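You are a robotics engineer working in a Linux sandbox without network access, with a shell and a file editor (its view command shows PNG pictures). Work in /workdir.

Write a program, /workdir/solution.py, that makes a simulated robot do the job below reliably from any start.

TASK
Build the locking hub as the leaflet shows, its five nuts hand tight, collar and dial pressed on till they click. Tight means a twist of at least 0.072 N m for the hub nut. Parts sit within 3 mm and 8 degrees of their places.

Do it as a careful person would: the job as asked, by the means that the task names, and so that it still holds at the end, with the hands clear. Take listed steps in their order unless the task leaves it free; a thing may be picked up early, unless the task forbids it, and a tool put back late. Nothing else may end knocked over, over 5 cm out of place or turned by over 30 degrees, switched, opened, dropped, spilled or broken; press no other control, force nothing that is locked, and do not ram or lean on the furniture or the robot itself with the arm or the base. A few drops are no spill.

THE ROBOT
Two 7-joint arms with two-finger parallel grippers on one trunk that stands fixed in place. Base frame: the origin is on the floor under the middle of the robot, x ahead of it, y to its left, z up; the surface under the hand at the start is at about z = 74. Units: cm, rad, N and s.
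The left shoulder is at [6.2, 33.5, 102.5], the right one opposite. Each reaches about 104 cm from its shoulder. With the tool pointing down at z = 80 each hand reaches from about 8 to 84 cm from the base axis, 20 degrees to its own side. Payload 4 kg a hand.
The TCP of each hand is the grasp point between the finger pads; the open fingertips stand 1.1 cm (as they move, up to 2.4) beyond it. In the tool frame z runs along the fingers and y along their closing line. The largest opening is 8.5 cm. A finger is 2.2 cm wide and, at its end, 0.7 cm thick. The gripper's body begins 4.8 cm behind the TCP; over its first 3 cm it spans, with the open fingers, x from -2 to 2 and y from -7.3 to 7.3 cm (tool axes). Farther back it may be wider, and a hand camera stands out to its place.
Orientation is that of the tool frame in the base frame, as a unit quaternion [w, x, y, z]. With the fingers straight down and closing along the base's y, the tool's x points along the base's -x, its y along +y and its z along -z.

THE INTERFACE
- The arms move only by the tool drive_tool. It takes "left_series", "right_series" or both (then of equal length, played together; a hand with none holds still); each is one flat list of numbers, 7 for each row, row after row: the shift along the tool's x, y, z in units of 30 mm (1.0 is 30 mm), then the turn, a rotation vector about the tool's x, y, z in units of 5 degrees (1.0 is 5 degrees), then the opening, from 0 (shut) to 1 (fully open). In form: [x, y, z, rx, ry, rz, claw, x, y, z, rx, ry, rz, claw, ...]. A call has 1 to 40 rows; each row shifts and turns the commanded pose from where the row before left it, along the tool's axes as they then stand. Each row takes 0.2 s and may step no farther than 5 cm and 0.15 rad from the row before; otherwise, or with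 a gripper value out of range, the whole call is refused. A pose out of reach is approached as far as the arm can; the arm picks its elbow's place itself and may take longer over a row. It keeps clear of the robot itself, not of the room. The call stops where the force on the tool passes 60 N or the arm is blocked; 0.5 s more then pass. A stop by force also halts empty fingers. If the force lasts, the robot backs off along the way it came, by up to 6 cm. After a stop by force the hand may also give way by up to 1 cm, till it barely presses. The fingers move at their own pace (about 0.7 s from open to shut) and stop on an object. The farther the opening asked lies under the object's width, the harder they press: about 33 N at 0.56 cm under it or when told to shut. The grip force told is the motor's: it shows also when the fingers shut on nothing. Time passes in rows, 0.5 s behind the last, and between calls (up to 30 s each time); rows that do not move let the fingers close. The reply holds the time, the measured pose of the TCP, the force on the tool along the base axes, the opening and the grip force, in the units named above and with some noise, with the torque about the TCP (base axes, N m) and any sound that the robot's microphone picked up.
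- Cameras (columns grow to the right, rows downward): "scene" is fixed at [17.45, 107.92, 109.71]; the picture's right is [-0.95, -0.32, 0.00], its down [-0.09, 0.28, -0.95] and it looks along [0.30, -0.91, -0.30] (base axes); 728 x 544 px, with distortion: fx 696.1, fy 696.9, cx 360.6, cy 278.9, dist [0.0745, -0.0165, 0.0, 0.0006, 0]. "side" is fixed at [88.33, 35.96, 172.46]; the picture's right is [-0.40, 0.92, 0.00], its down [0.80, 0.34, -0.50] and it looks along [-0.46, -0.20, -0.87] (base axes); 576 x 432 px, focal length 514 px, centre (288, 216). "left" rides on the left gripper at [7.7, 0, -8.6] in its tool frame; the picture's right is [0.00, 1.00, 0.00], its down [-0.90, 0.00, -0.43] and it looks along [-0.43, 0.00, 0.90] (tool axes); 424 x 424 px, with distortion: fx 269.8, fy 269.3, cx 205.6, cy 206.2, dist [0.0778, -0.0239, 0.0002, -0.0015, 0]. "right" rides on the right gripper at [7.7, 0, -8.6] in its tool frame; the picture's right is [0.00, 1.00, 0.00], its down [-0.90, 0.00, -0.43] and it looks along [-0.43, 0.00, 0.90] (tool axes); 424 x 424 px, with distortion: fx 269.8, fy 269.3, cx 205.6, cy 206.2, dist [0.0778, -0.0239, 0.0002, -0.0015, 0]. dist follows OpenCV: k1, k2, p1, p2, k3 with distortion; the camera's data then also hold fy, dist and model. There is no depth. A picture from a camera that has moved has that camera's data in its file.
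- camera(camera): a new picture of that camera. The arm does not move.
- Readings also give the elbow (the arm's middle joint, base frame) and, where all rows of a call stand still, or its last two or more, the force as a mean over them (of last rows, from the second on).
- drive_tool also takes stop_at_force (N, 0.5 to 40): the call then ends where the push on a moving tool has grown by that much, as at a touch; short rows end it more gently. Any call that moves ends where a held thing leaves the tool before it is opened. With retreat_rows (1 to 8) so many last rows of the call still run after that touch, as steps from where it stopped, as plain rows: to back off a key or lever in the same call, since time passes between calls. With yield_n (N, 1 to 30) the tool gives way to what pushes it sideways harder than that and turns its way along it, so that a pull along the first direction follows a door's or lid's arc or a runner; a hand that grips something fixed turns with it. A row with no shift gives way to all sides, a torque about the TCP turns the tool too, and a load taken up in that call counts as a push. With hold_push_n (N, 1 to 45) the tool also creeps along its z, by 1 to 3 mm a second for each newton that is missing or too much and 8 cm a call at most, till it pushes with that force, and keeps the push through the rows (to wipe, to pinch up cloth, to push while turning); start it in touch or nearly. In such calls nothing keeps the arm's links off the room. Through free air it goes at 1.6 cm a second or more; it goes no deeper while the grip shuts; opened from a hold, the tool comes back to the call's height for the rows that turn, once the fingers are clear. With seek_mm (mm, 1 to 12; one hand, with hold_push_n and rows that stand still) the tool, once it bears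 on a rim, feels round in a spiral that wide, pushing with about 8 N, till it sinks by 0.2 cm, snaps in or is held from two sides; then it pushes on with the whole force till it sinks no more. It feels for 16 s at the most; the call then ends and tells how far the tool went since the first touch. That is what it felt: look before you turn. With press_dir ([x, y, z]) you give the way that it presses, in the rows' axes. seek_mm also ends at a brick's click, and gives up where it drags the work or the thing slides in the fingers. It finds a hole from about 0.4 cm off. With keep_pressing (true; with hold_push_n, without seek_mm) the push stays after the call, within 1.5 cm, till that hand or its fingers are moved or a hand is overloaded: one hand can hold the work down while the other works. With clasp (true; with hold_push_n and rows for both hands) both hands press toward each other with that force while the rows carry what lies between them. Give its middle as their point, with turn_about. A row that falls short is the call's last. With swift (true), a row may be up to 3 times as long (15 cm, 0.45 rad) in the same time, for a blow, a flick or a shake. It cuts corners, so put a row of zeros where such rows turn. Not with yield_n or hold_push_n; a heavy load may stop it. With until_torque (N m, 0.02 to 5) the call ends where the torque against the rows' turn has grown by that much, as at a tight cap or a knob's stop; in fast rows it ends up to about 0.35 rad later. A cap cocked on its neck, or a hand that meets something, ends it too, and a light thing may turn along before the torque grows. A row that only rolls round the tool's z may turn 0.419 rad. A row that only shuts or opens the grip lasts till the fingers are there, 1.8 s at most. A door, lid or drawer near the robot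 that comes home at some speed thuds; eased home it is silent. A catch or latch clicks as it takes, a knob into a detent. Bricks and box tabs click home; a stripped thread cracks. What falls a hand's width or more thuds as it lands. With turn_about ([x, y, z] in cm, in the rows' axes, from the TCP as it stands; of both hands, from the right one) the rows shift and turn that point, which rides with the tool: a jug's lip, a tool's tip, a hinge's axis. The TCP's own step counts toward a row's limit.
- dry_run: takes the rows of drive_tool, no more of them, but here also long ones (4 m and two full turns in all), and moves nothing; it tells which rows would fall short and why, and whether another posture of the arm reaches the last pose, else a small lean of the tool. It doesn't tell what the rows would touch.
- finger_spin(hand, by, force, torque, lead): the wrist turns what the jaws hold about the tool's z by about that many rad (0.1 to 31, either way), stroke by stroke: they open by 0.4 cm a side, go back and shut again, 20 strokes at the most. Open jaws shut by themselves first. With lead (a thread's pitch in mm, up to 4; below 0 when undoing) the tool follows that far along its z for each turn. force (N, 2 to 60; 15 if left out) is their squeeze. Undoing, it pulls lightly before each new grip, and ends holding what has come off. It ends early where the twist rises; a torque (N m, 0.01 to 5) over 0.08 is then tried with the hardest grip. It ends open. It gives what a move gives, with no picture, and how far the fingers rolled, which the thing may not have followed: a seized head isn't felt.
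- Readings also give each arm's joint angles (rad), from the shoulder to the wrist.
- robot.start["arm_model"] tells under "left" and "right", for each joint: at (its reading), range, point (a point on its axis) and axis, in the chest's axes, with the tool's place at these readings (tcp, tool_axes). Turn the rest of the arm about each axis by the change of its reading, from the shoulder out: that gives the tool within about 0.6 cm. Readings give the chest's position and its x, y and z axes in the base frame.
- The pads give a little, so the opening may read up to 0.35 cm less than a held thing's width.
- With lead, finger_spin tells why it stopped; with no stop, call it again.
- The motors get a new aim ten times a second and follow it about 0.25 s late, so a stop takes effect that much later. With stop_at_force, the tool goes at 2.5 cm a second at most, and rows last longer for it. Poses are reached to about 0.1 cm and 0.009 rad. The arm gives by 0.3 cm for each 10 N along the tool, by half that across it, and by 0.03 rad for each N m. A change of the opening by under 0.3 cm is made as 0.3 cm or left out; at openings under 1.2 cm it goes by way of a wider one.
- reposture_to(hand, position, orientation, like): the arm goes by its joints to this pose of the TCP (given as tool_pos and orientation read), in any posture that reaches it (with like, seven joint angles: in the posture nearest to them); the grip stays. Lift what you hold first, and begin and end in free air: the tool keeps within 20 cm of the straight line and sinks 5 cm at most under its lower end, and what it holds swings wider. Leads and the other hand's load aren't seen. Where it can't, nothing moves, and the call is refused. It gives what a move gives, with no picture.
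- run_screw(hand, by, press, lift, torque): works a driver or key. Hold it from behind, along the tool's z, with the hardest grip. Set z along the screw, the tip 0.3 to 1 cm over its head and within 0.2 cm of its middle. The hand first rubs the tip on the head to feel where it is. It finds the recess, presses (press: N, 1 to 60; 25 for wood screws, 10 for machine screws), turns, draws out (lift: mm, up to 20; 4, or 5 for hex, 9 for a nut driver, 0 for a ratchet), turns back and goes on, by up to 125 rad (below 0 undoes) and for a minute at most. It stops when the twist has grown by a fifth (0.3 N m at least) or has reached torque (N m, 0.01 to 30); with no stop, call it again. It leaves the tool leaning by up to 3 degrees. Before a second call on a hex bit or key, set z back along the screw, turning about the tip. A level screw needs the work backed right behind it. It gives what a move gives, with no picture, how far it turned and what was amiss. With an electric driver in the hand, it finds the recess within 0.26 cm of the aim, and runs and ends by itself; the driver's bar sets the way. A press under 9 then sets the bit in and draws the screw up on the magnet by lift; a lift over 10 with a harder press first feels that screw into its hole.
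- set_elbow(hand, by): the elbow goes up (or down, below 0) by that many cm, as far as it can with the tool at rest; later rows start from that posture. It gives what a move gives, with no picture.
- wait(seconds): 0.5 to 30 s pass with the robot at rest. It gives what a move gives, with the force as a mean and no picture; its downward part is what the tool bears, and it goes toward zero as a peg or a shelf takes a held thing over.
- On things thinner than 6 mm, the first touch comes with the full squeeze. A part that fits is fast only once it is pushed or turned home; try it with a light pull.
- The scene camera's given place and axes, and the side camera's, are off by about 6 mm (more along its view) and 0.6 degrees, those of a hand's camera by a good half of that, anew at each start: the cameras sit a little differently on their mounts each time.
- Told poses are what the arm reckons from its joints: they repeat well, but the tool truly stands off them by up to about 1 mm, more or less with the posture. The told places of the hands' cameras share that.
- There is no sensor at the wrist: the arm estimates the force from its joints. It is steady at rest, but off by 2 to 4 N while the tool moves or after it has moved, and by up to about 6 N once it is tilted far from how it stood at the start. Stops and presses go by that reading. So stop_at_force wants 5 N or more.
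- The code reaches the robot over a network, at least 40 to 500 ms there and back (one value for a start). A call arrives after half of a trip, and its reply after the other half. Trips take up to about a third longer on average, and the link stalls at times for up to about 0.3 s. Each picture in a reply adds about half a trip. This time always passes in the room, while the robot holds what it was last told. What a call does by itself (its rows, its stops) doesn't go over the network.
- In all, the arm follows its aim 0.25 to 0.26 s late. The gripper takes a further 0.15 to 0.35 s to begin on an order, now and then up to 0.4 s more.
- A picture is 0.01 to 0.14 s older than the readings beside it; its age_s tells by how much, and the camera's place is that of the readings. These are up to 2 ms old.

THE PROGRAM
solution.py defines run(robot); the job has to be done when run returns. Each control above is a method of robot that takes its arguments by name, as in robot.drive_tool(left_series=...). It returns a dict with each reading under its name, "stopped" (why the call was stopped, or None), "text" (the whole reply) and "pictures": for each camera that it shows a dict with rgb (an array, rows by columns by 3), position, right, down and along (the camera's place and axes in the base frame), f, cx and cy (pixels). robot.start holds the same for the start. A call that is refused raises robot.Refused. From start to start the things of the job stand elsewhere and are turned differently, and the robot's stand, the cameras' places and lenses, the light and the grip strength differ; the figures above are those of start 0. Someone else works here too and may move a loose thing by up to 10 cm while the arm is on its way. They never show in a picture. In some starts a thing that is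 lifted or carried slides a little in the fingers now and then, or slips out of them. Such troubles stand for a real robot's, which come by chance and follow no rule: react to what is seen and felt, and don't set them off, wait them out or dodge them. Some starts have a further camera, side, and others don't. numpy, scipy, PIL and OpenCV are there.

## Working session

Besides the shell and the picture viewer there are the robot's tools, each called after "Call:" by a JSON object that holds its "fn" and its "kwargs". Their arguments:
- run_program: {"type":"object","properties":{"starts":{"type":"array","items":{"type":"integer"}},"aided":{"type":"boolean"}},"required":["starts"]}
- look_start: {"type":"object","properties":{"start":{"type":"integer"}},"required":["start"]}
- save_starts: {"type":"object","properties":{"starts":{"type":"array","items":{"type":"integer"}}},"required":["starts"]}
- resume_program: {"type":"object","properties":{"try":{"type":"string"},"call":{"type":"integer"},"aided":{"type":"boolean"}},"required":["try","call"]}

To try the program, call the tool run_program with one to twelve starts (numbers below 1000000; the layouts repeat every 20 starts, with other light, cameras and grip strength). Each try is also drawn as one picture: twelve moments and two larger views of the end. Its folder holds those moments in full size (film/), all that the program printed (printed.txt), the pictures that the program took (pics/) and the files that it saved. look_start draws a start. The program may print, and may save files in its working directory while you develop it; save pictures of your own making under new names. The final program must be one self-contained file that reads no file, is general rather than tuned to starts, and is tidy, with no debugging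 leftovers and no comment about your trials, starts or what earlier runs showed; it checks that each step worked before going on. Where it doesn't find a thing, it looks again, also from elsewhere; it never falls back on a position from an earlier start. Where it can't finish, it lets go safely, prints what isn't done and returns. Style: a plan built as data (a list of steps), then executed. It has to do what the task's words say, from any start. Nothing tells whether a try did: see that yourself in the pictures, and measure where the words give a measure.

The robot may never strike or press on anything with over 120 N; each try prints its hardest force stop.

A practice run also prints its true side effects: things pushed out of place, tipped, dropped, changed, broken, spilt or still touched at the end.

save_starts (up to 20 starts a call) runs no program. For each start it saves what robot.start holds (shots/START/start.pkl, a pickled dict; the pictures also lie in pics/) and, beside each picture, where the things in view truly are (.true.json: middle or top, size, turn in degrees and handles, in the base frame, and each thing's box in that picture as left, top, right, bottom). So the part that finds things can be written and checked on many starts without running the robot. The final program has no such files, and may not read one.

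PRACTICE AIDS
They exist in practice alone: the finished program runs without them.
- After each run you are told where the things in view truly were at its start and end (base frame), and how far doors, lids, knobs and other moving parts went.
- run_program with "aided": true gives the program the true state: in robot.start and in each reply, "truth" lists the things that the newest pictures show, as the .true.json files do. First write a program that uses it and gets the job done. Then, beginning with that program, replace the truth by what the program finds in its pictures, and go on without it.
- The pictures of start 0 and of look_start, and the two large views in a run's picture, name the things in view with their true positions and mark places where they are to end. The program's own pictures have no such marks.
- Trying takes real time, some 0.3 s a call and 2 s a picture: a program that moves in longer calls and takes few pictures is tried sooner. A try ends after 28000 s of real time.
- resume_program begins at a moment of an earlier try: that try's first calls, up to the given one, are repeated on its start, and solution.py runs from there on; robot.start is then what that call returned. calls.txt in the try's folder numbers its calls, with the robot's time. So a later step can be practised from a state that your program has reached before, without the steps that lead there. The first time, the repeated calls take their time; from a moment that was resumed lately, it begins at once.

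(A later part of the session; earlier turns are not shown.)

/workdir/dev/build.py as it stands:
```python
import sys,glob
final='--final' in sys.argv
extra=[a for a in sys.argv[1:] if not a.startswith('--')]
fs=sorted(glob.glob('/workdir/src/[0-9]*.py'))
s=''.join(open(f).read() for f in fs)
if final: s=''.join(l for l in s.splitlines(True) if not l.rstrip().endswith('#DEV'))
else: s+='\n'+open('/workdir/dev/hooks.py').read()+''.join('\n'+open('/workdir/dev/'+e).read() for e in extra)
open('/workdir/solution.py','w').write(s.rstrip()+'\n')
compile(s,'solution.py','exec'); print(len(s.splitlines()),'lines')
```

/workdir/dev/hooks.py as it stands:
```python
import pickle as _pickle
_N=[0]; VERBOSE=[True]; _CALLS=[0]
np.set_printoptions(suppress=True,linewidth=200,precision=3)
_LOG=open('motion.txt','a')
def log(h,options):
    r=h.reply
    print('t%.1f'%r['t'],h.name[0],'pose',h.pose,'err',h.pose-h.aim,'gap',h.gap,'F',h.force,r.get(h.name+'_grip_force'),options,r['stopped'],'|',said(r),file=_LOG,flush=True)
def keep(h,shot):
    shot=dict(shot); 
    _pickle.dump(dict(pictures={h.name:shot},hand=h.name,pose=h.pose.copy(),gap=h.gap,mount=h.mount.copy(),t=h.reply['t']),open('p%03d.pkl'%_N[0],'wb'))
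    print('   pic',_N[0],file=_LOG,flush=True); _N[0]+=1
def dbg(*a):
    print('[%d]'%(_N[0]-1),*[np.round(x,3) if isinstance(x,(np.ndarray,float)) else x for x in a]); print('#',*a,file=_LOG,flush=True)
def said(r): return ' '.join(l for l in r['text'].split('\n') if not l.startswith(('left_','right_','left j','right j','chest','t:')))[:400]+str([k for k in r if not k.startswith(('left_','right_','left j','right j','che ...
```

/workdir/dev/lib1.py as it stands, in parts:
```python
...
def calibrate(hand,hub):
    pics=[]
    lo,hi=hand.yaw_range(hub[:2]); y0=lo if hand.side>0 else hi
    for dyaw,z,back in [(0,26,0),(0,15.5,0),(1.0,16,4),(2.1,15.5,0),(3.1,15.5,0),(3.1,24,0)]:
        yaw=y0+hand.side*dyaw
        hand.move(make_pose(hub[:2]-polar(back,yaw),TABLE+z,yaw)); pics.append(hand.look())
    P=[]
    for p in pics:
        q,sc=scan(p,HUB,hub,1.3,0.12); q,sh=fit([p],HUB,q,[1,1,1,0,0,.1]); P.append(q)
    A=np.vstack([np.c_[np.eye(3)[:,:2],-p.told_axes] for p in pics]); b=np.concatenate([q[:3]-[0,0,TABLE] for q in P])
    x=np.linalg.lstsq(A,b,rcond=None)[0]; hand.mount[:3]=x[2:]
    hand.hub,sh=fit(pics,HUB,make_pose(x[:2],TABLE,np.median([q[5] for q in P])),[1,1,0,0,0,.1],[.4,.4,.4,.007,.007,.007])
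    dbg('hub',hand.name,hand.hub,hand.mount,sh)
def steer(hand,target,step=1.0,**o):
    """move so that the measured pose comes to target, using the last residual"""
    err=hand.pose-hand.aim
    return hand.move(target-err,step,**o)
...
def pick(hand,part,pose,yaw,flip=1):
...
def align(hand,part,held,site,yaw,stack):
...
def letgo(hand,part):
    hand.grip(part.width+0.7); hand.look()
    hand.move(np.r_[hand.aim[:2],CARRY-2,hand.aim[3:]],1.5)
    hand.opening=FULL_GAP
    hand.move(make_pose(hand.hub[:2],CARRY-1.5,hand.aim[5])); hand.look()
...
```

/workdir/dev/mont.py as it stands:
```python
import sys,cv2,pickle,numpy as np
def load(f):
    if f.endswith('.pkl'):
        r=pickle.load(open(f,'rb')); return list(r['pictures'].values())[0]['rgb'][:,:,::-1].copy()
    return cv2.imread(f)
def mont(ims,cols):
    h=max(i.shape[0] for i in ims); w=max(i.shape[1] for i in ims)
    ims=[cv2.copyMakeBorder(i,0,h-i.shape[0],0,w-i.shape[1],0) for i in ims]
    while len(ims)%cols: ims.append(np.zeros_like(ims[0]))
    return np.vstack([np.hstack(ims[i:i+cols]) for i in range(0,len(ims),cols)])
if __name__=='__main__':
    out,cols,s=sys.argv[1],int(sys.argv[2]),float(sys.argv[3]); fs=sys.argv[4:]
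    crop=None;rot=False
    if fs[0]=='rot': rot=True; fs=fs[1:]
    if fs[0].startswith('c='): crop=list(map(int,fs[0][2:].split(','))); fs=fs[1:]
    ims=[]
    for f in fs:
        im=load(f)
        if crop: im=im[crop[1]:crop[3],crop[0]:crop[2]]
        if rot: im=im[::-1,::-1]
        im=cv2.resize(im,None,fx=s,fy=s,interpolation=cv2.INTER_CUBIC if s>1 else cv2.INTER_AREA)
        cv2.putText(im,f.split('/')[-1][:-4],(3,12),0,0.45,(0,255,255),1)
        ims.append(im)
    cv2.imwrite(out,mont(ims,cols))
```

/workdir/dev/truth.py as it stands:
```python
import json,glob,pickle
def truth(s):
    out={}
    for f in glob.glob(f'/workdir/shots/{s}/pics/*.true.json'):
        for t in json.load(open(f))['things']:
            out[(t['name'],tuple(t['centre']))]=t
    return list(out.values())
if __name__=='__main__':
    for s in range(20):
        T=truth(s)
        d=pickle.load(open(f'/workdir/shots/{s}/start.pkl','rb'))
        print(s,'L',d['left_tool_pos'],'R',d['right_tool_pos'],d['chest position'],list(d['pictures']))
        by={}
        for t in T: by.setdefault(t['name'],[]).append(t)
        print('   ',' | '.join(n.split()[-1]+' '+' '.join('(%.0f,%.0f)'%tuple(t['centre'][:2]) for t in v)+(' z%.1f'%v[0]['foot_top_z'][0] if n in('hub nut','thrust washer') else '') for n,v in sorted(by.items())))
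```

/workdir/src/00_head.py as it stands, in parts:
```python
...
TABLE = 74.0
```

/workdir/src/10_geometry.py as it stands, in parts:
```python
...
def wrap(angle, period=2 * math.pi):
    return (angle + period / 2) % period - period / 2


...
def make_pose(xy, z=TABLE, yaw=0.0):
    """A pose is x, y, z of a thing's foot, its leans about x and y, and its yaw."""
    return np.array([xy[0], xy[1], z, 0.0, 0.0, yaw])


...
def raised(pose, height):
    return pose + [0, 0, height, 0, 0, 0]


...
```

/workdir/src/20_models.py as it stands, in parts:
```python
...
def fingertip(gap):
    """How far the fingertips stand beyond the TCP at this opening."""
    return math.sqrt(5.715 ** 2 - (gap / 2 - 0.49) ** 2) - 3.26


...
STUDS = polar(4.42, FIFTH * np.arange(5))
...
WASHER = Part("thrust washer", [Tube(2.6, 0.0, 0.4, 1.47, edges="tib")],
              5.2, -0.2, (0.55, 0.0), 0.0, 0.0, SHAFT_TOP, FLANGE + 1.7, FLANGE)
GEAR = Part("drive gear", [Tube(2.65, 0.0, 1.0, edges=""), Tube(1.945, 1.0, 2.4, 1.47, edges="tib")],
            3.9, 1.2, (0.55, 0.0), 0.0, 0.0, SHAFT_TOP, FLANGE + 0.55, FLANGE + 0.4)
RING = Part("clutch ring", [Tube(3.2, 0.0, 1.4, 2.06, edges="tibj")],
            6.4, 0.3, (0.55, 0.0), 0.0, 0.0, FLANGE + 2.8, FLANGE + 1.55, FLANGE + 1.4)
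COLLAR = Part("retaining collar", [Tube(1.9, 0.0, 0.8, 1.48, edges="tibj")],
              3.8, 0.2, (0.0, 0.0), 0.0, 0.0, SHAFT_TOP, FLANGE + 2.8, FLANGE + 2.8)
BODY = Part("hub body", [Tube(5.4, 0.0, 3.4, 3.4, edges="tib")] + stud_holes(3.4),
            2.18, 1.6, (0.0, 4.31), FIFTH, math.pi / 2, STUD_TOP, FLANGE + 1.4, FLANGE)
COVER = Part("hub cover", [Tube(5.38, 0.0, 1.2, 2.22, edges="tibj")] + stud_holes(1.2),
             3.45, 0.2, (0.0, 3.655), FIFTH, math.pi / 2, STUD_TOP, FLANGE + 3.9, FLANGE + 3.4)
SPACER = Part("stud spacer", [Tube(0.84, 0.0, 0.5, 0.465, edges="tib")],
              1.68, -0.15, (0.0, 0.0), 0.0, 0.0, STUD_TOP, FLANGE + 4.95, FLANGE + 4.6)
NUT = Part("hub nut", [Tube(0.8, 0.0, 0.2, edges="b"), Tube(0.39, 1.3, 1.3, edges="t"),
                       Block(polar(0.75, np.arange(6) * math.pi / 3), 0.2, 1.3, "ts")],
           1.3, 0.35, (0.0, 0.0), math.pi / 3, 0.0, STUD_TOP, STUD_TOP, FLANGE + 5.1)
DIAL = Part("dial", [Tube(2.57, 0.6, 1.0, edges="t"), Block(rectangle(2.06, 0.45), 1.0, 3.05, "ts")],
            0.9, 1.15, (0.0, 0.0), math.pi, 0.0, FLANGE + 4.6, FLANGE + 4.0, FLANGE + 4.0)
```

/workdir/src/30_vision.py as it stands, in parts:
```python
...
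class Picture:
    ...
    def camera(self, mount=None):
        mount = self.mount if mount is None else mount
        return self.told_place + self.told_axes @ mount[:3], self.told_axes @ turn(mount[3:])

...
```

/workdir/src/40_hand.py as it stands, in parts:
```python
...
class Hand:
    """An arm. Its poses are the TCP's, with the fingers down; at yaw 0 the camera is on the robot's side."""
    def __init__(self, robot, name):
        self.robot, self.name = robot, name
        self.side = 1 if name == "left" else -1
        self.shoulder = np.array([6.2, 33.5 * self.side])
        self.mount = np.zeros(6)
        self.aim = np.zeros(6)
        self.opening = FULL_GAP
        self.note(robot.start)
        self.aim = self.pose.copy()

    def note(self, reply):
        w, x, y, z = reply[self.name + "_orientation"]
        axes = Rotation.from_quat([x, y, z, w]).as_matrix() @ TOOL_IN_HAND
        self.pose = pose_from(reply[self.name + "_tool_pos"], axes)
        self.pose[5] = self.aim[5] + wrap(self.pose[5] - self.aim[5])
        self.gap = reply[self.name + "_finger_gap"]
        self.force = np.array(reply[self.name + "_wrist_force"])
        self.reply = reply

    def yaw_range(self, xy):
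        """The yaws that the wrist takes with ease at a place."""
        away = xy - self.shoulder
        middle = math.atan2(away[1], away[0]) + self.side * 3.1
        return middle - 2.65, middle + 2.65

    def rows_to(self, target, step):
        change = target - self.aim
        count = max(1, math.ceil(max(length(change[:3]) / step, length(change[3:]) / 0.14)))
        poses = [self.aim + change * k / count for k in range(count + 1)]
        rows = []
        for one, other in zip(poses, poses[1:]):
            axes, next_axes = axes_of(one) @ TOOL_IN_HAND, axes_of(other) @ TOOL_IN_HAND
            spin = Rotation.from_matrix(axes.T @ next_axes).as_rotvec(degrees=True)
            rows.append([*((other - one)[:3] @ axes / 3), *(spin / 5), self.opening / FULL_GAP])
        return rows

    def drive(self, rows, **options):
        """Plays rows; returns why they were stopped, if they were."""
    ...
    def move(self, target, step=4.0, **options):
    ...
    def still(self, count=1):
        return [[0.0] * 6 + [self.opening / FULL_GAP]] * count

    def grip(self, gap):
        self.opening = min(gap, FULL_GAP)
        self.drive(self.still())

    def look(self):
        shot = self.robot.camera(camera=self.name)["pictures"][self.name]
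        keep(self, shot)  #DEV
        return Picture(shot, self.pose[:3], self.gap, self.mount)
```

View /workdir/dev/a.png

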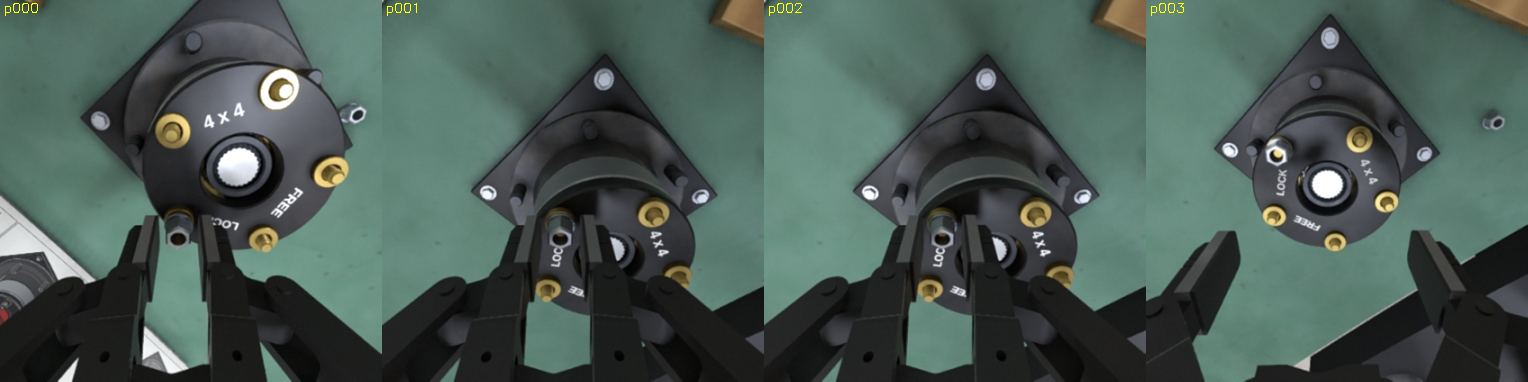

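```bash
cd /workdir; python - <<'E'
p='src/40_hand.py'; s=open(p).read()
s=s.replace('''        self.pose[5] = self.aim[5] + wrap(self.pose[5] - self.aim[5])
''','''        rolled = self.easy_yaw(self.pose[:2]) - self.side * reply[self.name + "_joint angles"][6]
        self.pose[5] = rolled + wrap(self.pose[5] - rolled)
''')
s=s.replace('''        self.aim = np.zeros(6)
''','')
a=s.index('    def yaw_range'); b=s.index('    def rows_to')
s=s[:a]+'''    def easy_yaw(self, xy):
        """The yaw at a place at which the wrist is in the middle of its range."""
        away = xy - self.shoulder
        return math.atan2(away[1], away[0]) + self.side * math.pi

'''+s[b:]
open(p,'w').write(s)
p='dev/lib1.py'; s=open(p).read()
s=s.replace("lo,hi=hand.yaw_range(hub[:2]); y0=lo if hand.side>0 else hi","y0=hand.easy_yaw(hub[:2])-hand.side*2.6")
open(p,'w').write(s)
E
cat > dev/e9.py <<'E'
def nutyaw(robot,R):
    r=robot.camera(camera='right'); T=r.get('truth')
    return [(t['centre'],t['yaw']) for t in T if t['name']=='hub nut' and t['centre'][2]>80]
def run(robot):
    L,R=Hand(robot,'left'),Hand(robot,'right')
    cal=_pickle.load(open('/workdir/runs/007_start0/cal.pkl','rb'))
    for h in (L,R): h.mount,h.hub=cal[h.name]
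    R.opening=2.1; O=np.zeros(2)
    print(R.pose,nutyaw(robot,R))
    ny=np.radians(nutyaw(robot,R)[0][1]); a=R.aim.copy(); a[3:5]=0; a[5]+=wrap(ny-a[5],math.pi/3); R.move(a); R.grip(0)
    def tq():
        r=robot.wait(seconds=0.5); R.note(r); return r['right_ft_torque'][2],np.degrees(R.pose[5]).round(1),R.gap,nutyaw(robot,R),said(r)
    print(tq())
    for k in range(10):
        R.move(R.aim-[0,0,0,0,0,0.03]); print(np.degrees(R.aim[5]).round(1),tq(),said(R.reply))
    R.grip(2.1); print(tq())
    for tor in (0.2,0.3,0.5):
        r=robot.finger_spin(hand='right',by=6,force=15,torque=tor,lead=1.25); R.note(r); R.aim=R.pose.copy(); R.opening=R.gap
        dbg('spin',tor,r['t'],R.pose,r['right_ft_torque'],r['stopped'],said(r),nutyaw(robot,R))
    letgo(R,NUT)
    stack=[(p,O) for p in (WASHER,GEAR,RING,COLLAR,BODY,COVER)]+[(SPACER,s) for s in STUDS]
    held=pick(R,DIAL,make_pose((32.2,-26.6)),-0.8); T=align(R,DIAL,held,O,-1.5,stack)
    st=steer(R,T(DIAL.seat-0.5),0.08,stop_at_force=6); dbg('dial touch',R.pose-T(DIAL.seat),st,R.force,said(R.reply)); R.look()
    for f in (10,16,22,28,34,40,45):
        R.drive(R.still(5),hold_push_n=f); dbg('press',f,R.pose,R.force,R.gap,said(R.reply))
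        if 'click' in R.reply['text']: break
    R.look(); letgo(R,DIAL)
E
python dev/build.py lib1.py e9.py
```

```text
621 lines
```

Call:
{"fn": "resume_program", "kwargs": {"try": "runs/009_start0", "call": 345, "aided": true}}

```text
start 0: the program ran to its end; ended at 677 s after 83 calls; force stops 0; side effects: none; picture: runs/010_start0/film.png
truly, at the start (base frame, cm): thrust washer middle [55.1, -16.9, 77.2], turned -63.0 degrees; drive gear middle [60.9, 12.1, 75.2], turned -173.0 degrees; clutch ring middle [34.4, 37.8, 74.7], turned 159.0 degrees; hub body middle [55.7, 35.8, 75.7], turned 162.0 degrees; hub cover middle [39.7, 52.8, 74.6], turned 25.0 degrees; stud spacer middle [45.6, -11.2, 77.2], turned -63.0 degrees; stud spacer middle [47.8, -15.6, 77.2], turned -63.0 degrees; stud spacer middle [50.1, -20.1, 77.2], turned -63.0 degrees; stud spacer middle [50.6, -7.3, 77.2], turned -63.0 degrees; stud spacer middle [52.5, -11.2, 77.2], turned -63.0 degrees; retaining collar middle [40.3, 23.1, 74.4], turned -145.0 degrees; hub nut middle [38.3, -2.9, 74.6], turned 174.0 degrees; hub nut middle [26.9, -15.3, 74.6], turned 177.0 degrees; hub nut middle [62.5, -8.1, 74.6], turned 95.0 degrees; hub nut middle [38.0, 16.8, 74.6], turned -98.0 degrees; hub nut middle [51.8, -29.3, 74.6], turned 157.0 degrees
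truly, at the end (base frame, cm): hub body middle [47.5, 11.0, 80.9], turned -162.0 degrees; hub cover middle [47.5, 11.0, 83.2], turned -18.0 degrees; stud spacer middle [51.9, 11.1, 84.0], turned -65.0 degrees; stud spacer middle [48.8, 15.2, 84.0], turned -65.0 degrees; stud spacer middle [43.9, 13.6, 84.1], turned -65.0 degrees; stud spacer middle [44.0, 8.4, 84.1], turned -65.0 degrees; stud spacer middle [48.8, 6.9, 84.0], turned -66.0 degrees; retaining collar middle [47.5, 11.0, 82.6], turned -165.0 degrees; hub nut middle [38.3, -2.9, 74.6], turned 174.0 degrees; hub nut middle [26.9, -15.3, 74.6], turned 177.0 degrees; hub nut middle [62.5, -8.1, 74.6], turned 95.0 degrees; hub nut middle [38.0, 16.8, 74.6], turned -98.0 degrees; hub nut middle [51.9, 11.0, 84.9], turned 97.0 degrees; hub dial middle [47.5, 11.0, 84.7], turned -89.0 degrees; spacer board middle [50.7, -14.2, 75.8], turned -63.0 degrees; leaflet middle [78.6, 14.6, 87.3], turned -97.0 degrees
, 106.0)], '') 
(-0.04, np.float64(-212.3), 2.11, [([51.9, 11.0, 84.9], 106.0)], '')
[-1] spin 0.2 580.2 [51.91  11.03  87.12  -0.003 -0.001 -3.989] [-0.07, -0.11, -0.29] the twist at the wrist rose to the torque asked for fingers rolled: 0.209 strokes: 2 stopped: the twist at the wrist rose to the torque asked for['fingers rolled', 'strokes'] [([51.9, 11.0, 84.9], 101.0)]
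[-1] spin 0.3 591.6 [51.9   11.03  87.13  -0.002 -0.004 -4.102] [-0.11, 0.12, -0.11] the twist at the wrist rose to the torque asked for fingers rolled: 0.035 strokes: 2 stopped: the twist at the wrist rose to the torque asked for['fingers rolled', 'strokes'] [([51.9, 11.0, 84.9], 99.0)]
[-1] spin 0.5 626.7 [51.91  11.04  87.07   0.002 -0.001 -3.802] [-0.18, 0.19, -0.12] None fingers rolled: 6.004 strokes: 3['fingers rolled', 'strokes'] [([51.9, 11.0, 84.9], 97.0)]
[2] seen dial [ 32.244 -26.633  73.999   0.      0.      1.143] 0.5969954 0.941
[3] seen dial [ 32.272 -26.669  74.001   0.      0.      1.122] 0.794
[3] at grasp [-0.022 -0.021  0.044  0.001  0.003 -0.002] None
[3] gap 0.99 expected held [-0.021  0.01  -3.659  0.001  0.002  3.143] [ 1.3  0.5 -0.7]
[4] held [-0.076 -0.016 -3.669 -0.012 -0.015 -0.036] 0.862 gap 0.99 [ 1.1 -1.1 -2.1]
[5] held [-0.103 -0.003 -3.661 -0.016 -0.014 -0.023] 0.751 gap 0.99 [ 1.1 -0.5  0.4]
[5] hub now [ 0.021 -0.018 -0.084  0.     0.     0.001] 0.738
[5] miss [-0.06   0.005 -0.077  0.004  0.001 -0.001]
[5] miss [-0.03   0.005  0.043  0.003  0.003  0.002]
[5] dial touch [-0.     0.055  0.063 -0.003 -0.     0.002] stopped in row 15 (right hand): the force on the tool changed by as much as was asked; the commanded pose now lies on the row's line, as far along as the tool got [2.2 1.9 0.8] stopped in row 15 (right hand): the force on the tool changed by as much as was asked; the commanded pose now lies on the row's line, as far along as the tool got['stopped in row 15 (right hand)']
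[6] press 10 [47.56  11.01  86.83   0.    -0.003 -1.545] [ 0.2  0.5 10.1] 0.99 
[6] press 16 [47.56  11.03  86.82   0.    -0.003 -1.545] [-1.6 -1.5 16.2] 0.99 
[6] press 22 [47.51  11.02  86.74   0.    -0.003 -1.545] [-4.  -2.3 20.5] 0.99 heard: snap['heard']
[6] press 28 [47.51  11.02  86.74   0.    -0.006 -1.545] [-5.8 -4.6 28. ] 0.99 
[6] press 34 [47.51  11.02  86.73   0.002 -0.007 -1.545] [-7.6 -6.7 33.8] 0.99 
[6] press 40 [47.5   11.04  86.6    0.003 -0.006 -1.545] [-8.8 -8.8 39.3] 0.99 
[6] press 45 [47.5   11.04  86.6    0.004 -0.007 -1.545] [-10.2 -10.6  45.3] 0.99
```

```bash
cd /workdir; head -14 runs/010_start0/printed.txt | cut -c1-200; cd dev; python mont.py a.png 4 0.9 ../runs/010_start0/p00{3,5,6,7,8,9}.pkl ../runs/003_start0/leaf[34].pkl; python mont.py b.png 2 2 ../runs/003_start0/leaf[0-3].pkl
```

```text
[51.93  11.02  87.11   0.01   0.013 -3.902] [([51.9, 11.0, 84.9], 105.0)]
(-0.24, np.float64(-195.2), 1.47, [([51.9, 11.0, 84.9], 105.0)], '')
-196.7 (-0.04, np.float64(-196.8), 1.47, [([51.9, 11.0, 84.9], 105.0)], '') 
-198.4 (-0.01, np.float64(-198.5), 1.47, [([51.9, 11.0, 84.9], 105.0)], '') 
-200.2 (0.0, np.float64(-200.1), 1.47, [([51.9, 11.0, 84.9], 105.0)], '') 
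-201.9 (0.01, np.float64(-202.3), 1.47, [([51.9, 11.0, 84.9], 105.0)], '') 
-203.6 (-0.07, np.float64(-203.7), 1.47, [([51.9, 11.0, 84.9], 105.0)], '') 
-205.3 (0.0, np.float64(-205.7), 1.47, [([51.9, 11.0, 84.9], 105.0)], '') 
-207.0 (-0.05, np.float64(-207.2), 1.44, [([51.9, 11.0, 84.9], 105.0)], '') 
-208.8 (-0.09, np.float64(-208.8), 1.44, [([51.9, 11.0, 84.9], 105.0)], '') 
-210.5 (-0.09, np.float64(-210.7), 1.44, [([51.9, 11.0, 84.9], 105.0)], '') 
-212.2 (-0.1, np.float64(-212.3), 1.44, [([51.9, 11.0, 84.9], 106.0)], '') 
(-0.04, np.float64(-212.3), 2.11, [([51.9, 11.0, 84.9], 106.0)], '')
[-1] spin 0.2 580.2 [51.91  11.03  87.12  -0.003 -0.001 -3.989] [-0.07, -0.11, -0.29] the twist at the wrist rose to the torque asked for fingers rolled: 0.209 strokes: 2 stopped: the twist at the wri
```

View /workdir/dev/a.png

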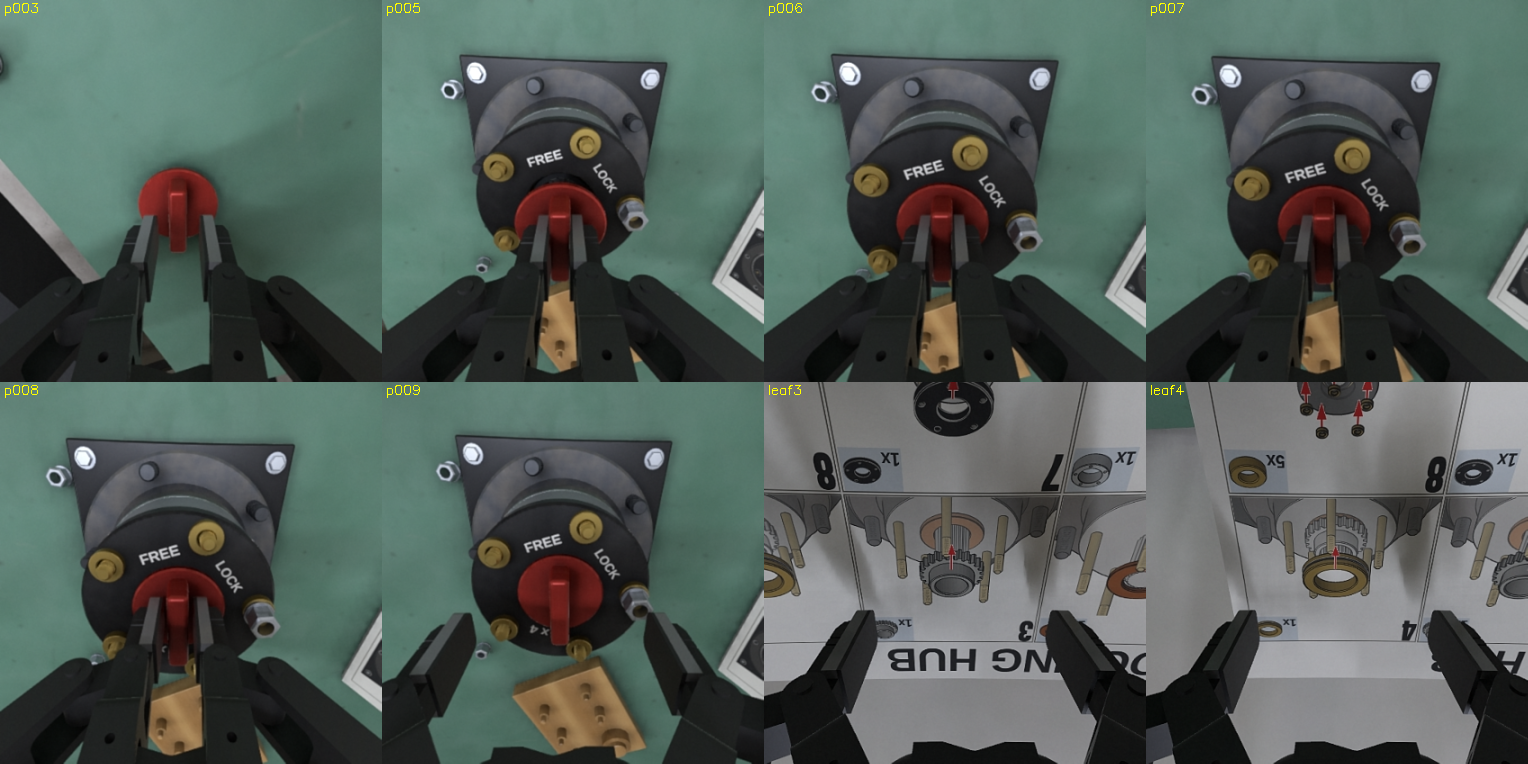

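```bash
cd /workdir; cat > dev/e10.py <<'E'
def run(robot):
    L,R=Hand(robot,'left'),Hand(robot,'right')
    cal=_pickle.load(open('/workdir/runs/007_start0/cal.pkl','rb'))
    for h in (L,R): h.mount,h.hub=cal[h.name]
    L.opening=0; O=np.zeros(2)
    L.grip(4.5); L.move(raised(L.aim,2.0)); L.grip(3.1)
    top=lambda z: make_pose(L.hub[:2],TABLE+z+fingertip(3.1),L.hub[5])
    steer(L,top(9.8)); steer(L,top(9.3),0.3); L.look()
    st=steer(L,top(8.4),0.08,stop_at_force=6); dbg('touch',L.pose-top(0),L.gap,L.force); L.look()
    for f in (10,16,22,28,34,40,45):
        L.drive(L.still(5),hold_push_n=f); dbg('press',f,L.pose-top(0),L.force,L.gap,said(L.reply))
        if 'heard' in L.reply['text']: print(repr(L.reply['heard']))
    L.look(); dbg(L.pose-top(0))
    letgo(L,COLLAR)
E
python dev/build.py lib1.py e10.py
```

```text
608 lines
```

Call:
{"fn": "resume_program", "kwargs": {"try": "runs/007_start0", "call": 128, "aided": true}}

```text
start 0: the program ran to its end; ended at 186 s after 21 calls; force stops 0; side effects: none; picture: runs/011_start0/film.png
truly, at the start (base frame, cm): thrust washer middle [55.1, -16.9, 77.2], turned -63.0 degrees; drive gear middle [60.9, 12.1, 75.2], turned -173.0 degrees; clutch ring middle [34.4, 37.8, 74.7], turned 159.0 degrees; hub body middle [55.7, 35.8, 75.7], turned 162.0 degrees; hub cover middle [39.7, 52.8, 74.6], turned 25.0 degrees; stud spacer middle [45.6, -11.2, 77.2], turned -63.0 degrees; stud spacer middle [47.8, -15.6, 77.2], turned -63.0 degrees; stud spacer middle [50.1, -20.1, 77.2], turned -63.0 degrees; stud spacer middle [50.6, -7.3, 77.2], turned -63.0 degrees; stud spacer middle [52.5, -11.2, 77.2], turned -63.0 degrees; retaining collar middle [40.3, 23.1, 74.4], turned -145.0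 degrees; hub nut middle [38.3, -2.9, 74.6], turned 174.0 degrees; hub nut middle [26.9, -15.3, 74.6], turned 177.0 degrees; hub nut middle [62.5, -8.1, 74.6], turned 95.0 degrees; hub nut middle [38.0, 16.8, 74.6], turned -98.0 degrees; hub nut middle [51.8, -29.3, 74.6], turned 157.0 degrees
truly, at the end (base frame, cm): thrust washer middle [47.5, 11.0, 79.4], turned -36.0 degrees; drive gear middle [47.5, 11.0, 80.8], turned 97.0 degrees; clutch ring middle [47.5, 11.1, 81.3], turned 114.0 degrees; hub body middle [55.7, 35.8, 75.7], turned 162.0 degrees; hub cover middle [39.7, 52.8, 74.6], turned 25.0 degrees; stud spacer middle [45.6, -11.2, 77.2], turned -63.0 degrees; stud spacer middle [47.8, -15.6, 77.2], turned -63.0 degrees; stud spacer middle [50.1, -20.1, 77.2], turned -63.0 degrees; stud spacer middle [50.6, -7.3, 77.2], turned -63.0 degrees; stud spacer middle [52.5, -11.2, 77.2], turned -63.0 degrees; retaining collar middle [47.5, 11.0, 82.4], turned -164.0 degrees; hub nut middle [38.3, -2.9, 74.6], turned 174.0 degrees; hub nut middle [26.9, -15.3, 74.6], turned 177.0 degrees; hub nut middle [62.5, -8.1, 74.6], turned 95.0 degrees; hub nut middle [38.0, 16.8, 74.6], turned -98.0 degrees; hub nut middle [51.8, -29.3, 74.6], turned 157.0 degrees
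[0] touch [-0.023  0.02   8.944 -0.002 -0.004  0.007] 3.07 [-1.2  0.6  1. ]
[1] press 10 [ 0.027  0.     8.914 -0.002 -0.008  0.007] [-2.8  1.8  9.8] 3.12 
[1] press 16 [ 0.027 -0.01   8.894 -0.002 -0.008  0.007] [-4.   1.6 15.6] 3.17 
[1] press 22 [ 0.067 -0.11   8.834  0.004 -0.006  0.005] [-5.3  1.3 20.2] 2.88 heard: snap['heard']
'snap'
[1] press 28 [ 0.117 -0.24   8.794  0.014 -0.01   0.005] [-2.6 -0.1  1. ] 3.12 stopped in row 5 (left hand): the held thing left the tool; the commanded pose is now the measured one['stopped in row 5 (left hand)']
[1] press 34 [ 0.137 -0.26   8.804  0.012 -0.012  0.003] [-2.3 -0.5  0.5] 3.12 stopped in row 1 (left hand): the held thing left the tool; the commanded pose is now the measured one['stopped in row 1 (left hand)']
[1] press 40 [ 0.177 -0.29   8.774  0.016 -0.018  0.009] [-10.8   5.   41.6] 3.17 
[1] press 45 [ 0.197 -0.28   8.724  0.02  -0.014  0.001] [-13.1   5.1  44. ] 3.39 
[2] [ 0.197 -0.28   8.724  0.02  -0.014  0.001]
```

View /workdir/dev/b.png

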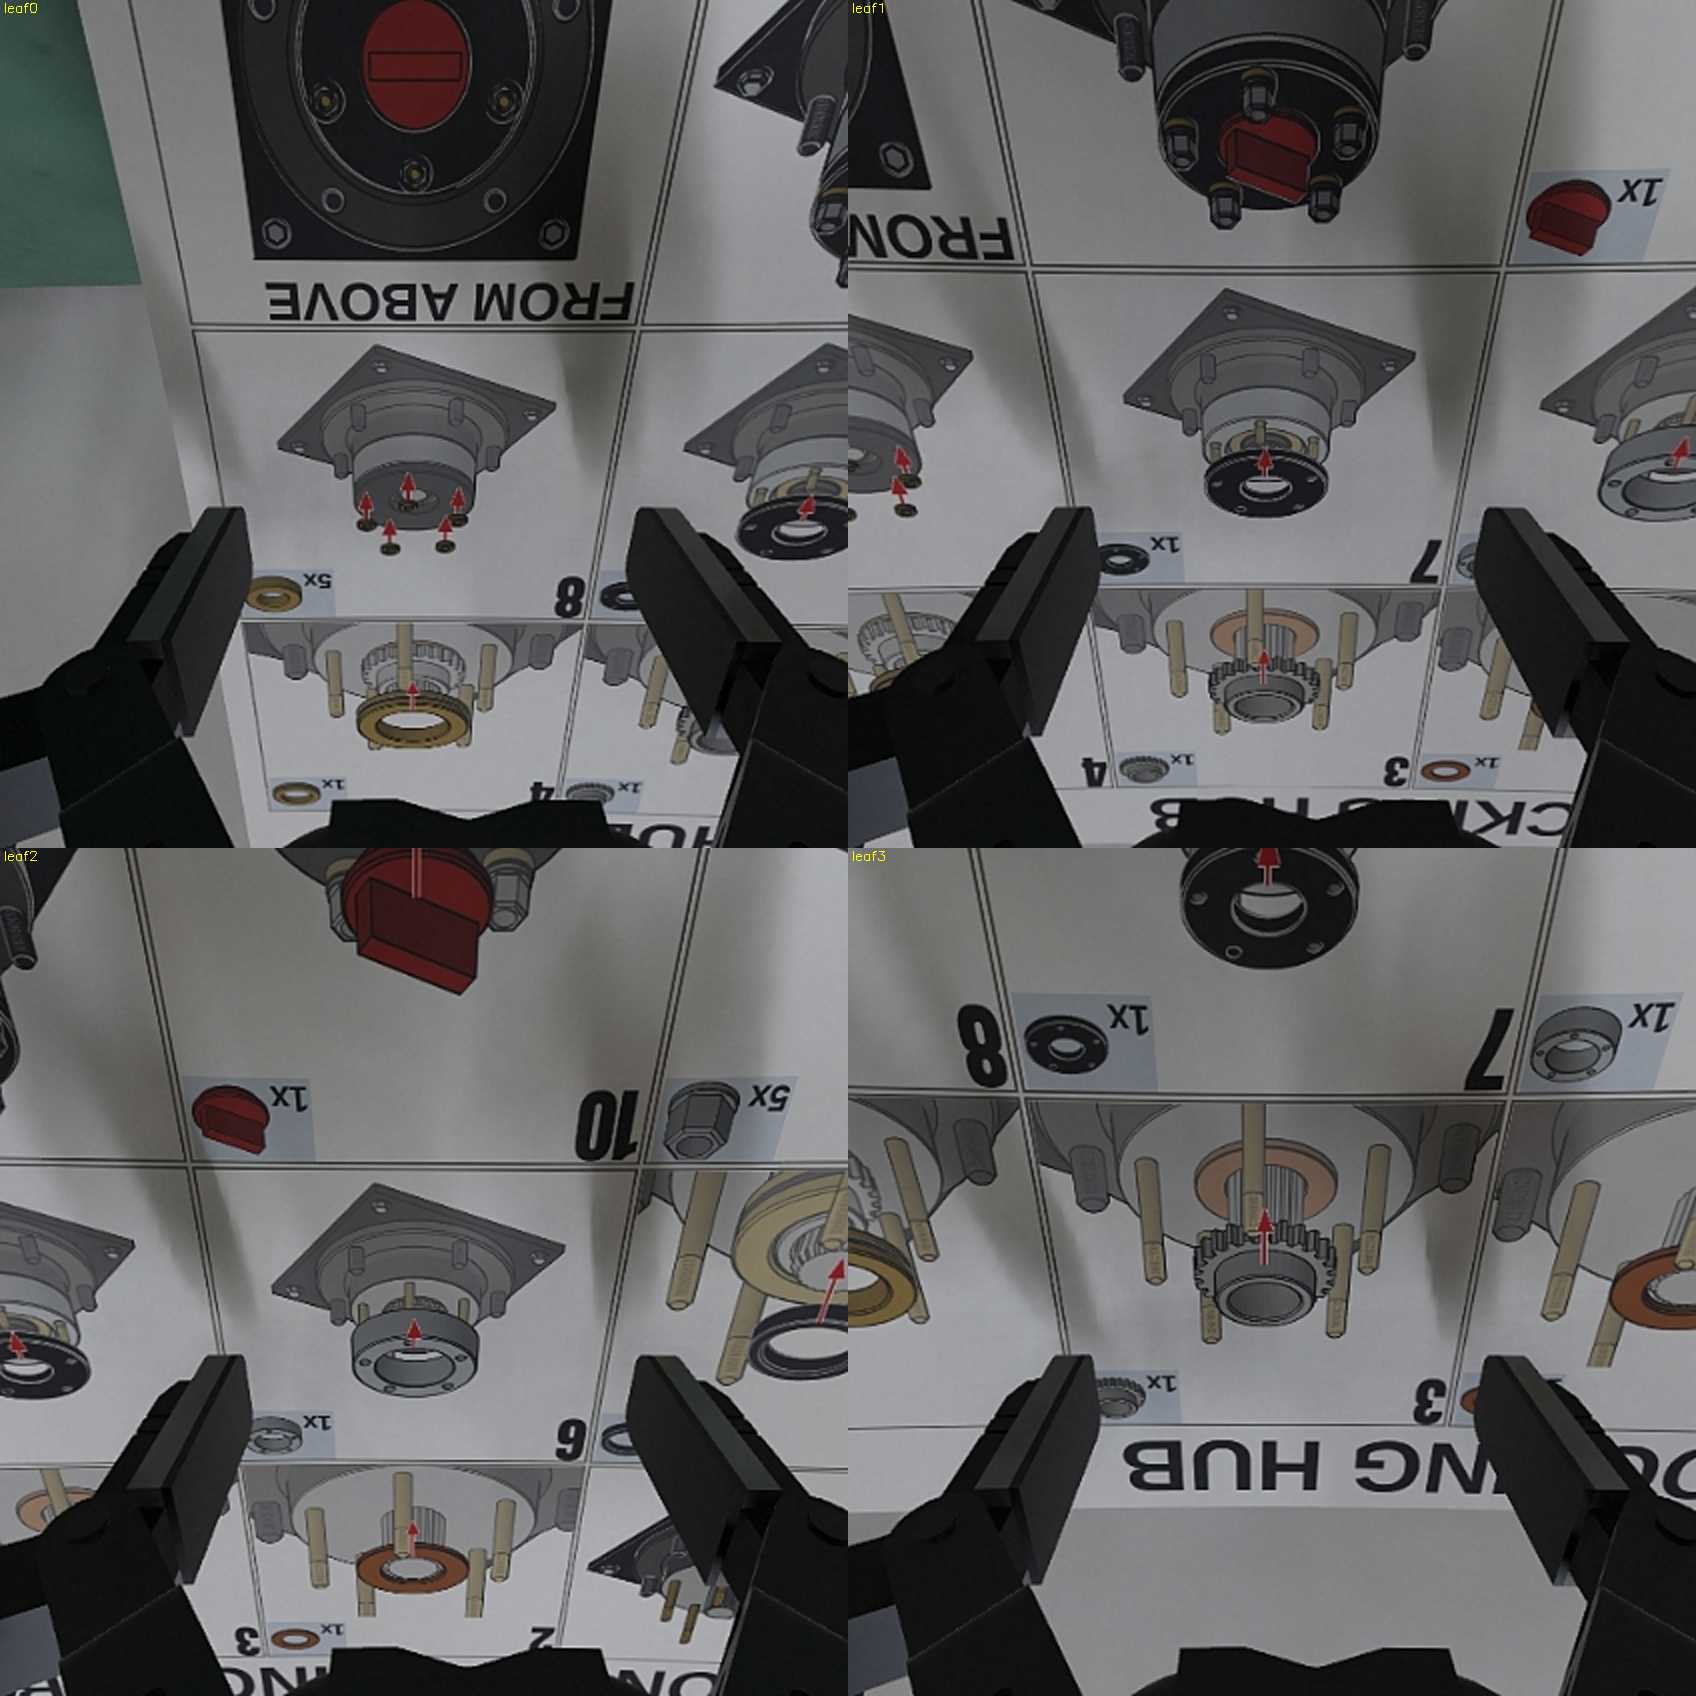

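```bash
cd /workdir; grep -n -A3 "dry_run" dev/e*.py | head -20; grep -h -i -m3 "short\|reach" runs/00[2-4]*/printed.txt | cut -c1-400; cd dev; python - <<'E'
from truth import truth
import numpy as np
for s in range(20):
    T=truth(s); w=[t for t in T if t['name']=='thrust washer'][0]; a=np.radians(w['yaw']); R=np.array([[np.cos(a),-np.sin(a)],[np.sin(a),np.cos(a)]])
    print(s,w['yaw'],w['foot_top_z'],sorted(tuple(float(x) for x in np.round((np.array(t['centre'][:2])-w['centre'][:2])@R+[4.4,6.0],1)) for t in T if t['name']=='stud spacer'), sorted(set(t['name'] for t in T)-{'thrust washer','drive gear','clutch ring','hub body','hub cover','stud spacer','retaining collar','hub nut'}))
E
```

```text
0 -63.0 [77.0, 77.4] [(-6.2, 6.3), (-5.0, 0.1), (-1.9, 6.3), (-0.1, 0.1), (5.0, 0.1)] []
1 -94.0 [77.0, 77.4] [(-6.1, 6.2), (-5.0, 0.0), (-1.7, 6.2), (0.0, -0.0), (5.0, 0.0)] []
2 -105.0 [77.0, 77.4] [(-6.1, 6.3), (-5.0, 0.1), (-1.8, 6.2), (-0.0, 0.1), (5.0, 0.0)] []
3 -104.0 [77.0, 77.4] [(-6.3, 6.2), (-5.0, 0.0), (-1.8, 6.2), (-0.1, 0.0), (4.9, -0.1)] []
4 -87.0 [77.0, 77.4] [(-6.2, 6.3), (-5.0, 0.1), (-1.8, 6.2), (-0.0, 0.0), (5.0, -0.0)] []
5 -96.0 [77.0, 77.4] [(-6.3, 6.3), (-5.0, 0.1), (-1.9, 6.2), (-0.1, -0.0), (4.9, 0.0)] []
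6 -90.0 [77.0, 77.4] [(-6.2, 6.2), (-5.0, 0.0), (-1.8, 6.2), (0.0, 0.0), (5.0, 0.0)] []
7 -72.0 [77.0, 77.4] [(-6.2, 6.1), (-4.9, -0.1), (-1.8, 6.1), (0.1, -0.1), (5.1, -0.0)] []
8 -107.0 [77.0, 77.4] [(-6.2, 6.2), (-5.1, -0.0), (-1.8, 6.2), (-0.1, 0.0), (5.0, 0.0)] []
9 -68.0 [77.0, 77.4] [(-6.3, 6.2), (-5.0, -0.0), (-1.9, 6.2), (-0.1, 0.0), (4.9, -0.0)] []
10 -96.0 [77.0, 77.4] [(-6.2, 6.3), (-5.0, 0.1), (-1.9, 6.2), (-0.0, 0.1), (4.9, 0.0)] []
11 -78.0 [77.0, 77.4] [(-6.2, 6.2), (-5.0, 0.0), (-1.8, 6.2), (-0.0, -0.0), (5.0, 0.1)] []
12 -75.0 [77.0, 77.4] [(-6.2, 6.3), (-5.1, 0.0), (-1.9, 6.2), (0.0, 0.0), (5.0, 0.0)] []
13 -97.0 [77.0, 77.4] [(-6.2, 6.2), (-5.0, 0.0), (-1.8, 6.1), (-0.0, 0.0), (5.0, 0.0)] []
14 -67.0 [77.0, 77.4] [(-6.3, 6.2), (-5.0, -0.0), (-1.8, 6.1), (-0.0, -0.1), (5.0, -0.0)] []
15 -99.0 [77.0, 77.4] [(-6.2, 6.2), (-5.0, -0.0), (-1.8, 6.1), (0.1, -0.0), (5.0, 0.0)] []
16 -73.0 [77.0, 77.4] [(-6.2, 6.2), (-5.0, -0.0), (-1.8, 6.2), (0.1, 0.0), (5.1, 0.0)] []
17 -91.0 [77.0, 77.4] [(-6.2, 6.3), (-5.0, 0.0), (-1.8, 6.3), (0.0, 0.0), (5.0, 0.0)] []
18 -89.0 [77.0, 77.4] [(-6.2, 6.2), (-5.0, -0.0), (-1.8, 6.2), (-0.0, -0.0), (5.0, -0.0)] []
19 -126.0 [77.0, 77.4] [(-6.2, 6.2), (-4.9, -0.0), (-1.8, 6.2), (0.1, 0.0), (5.0, 0.0)] []
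```

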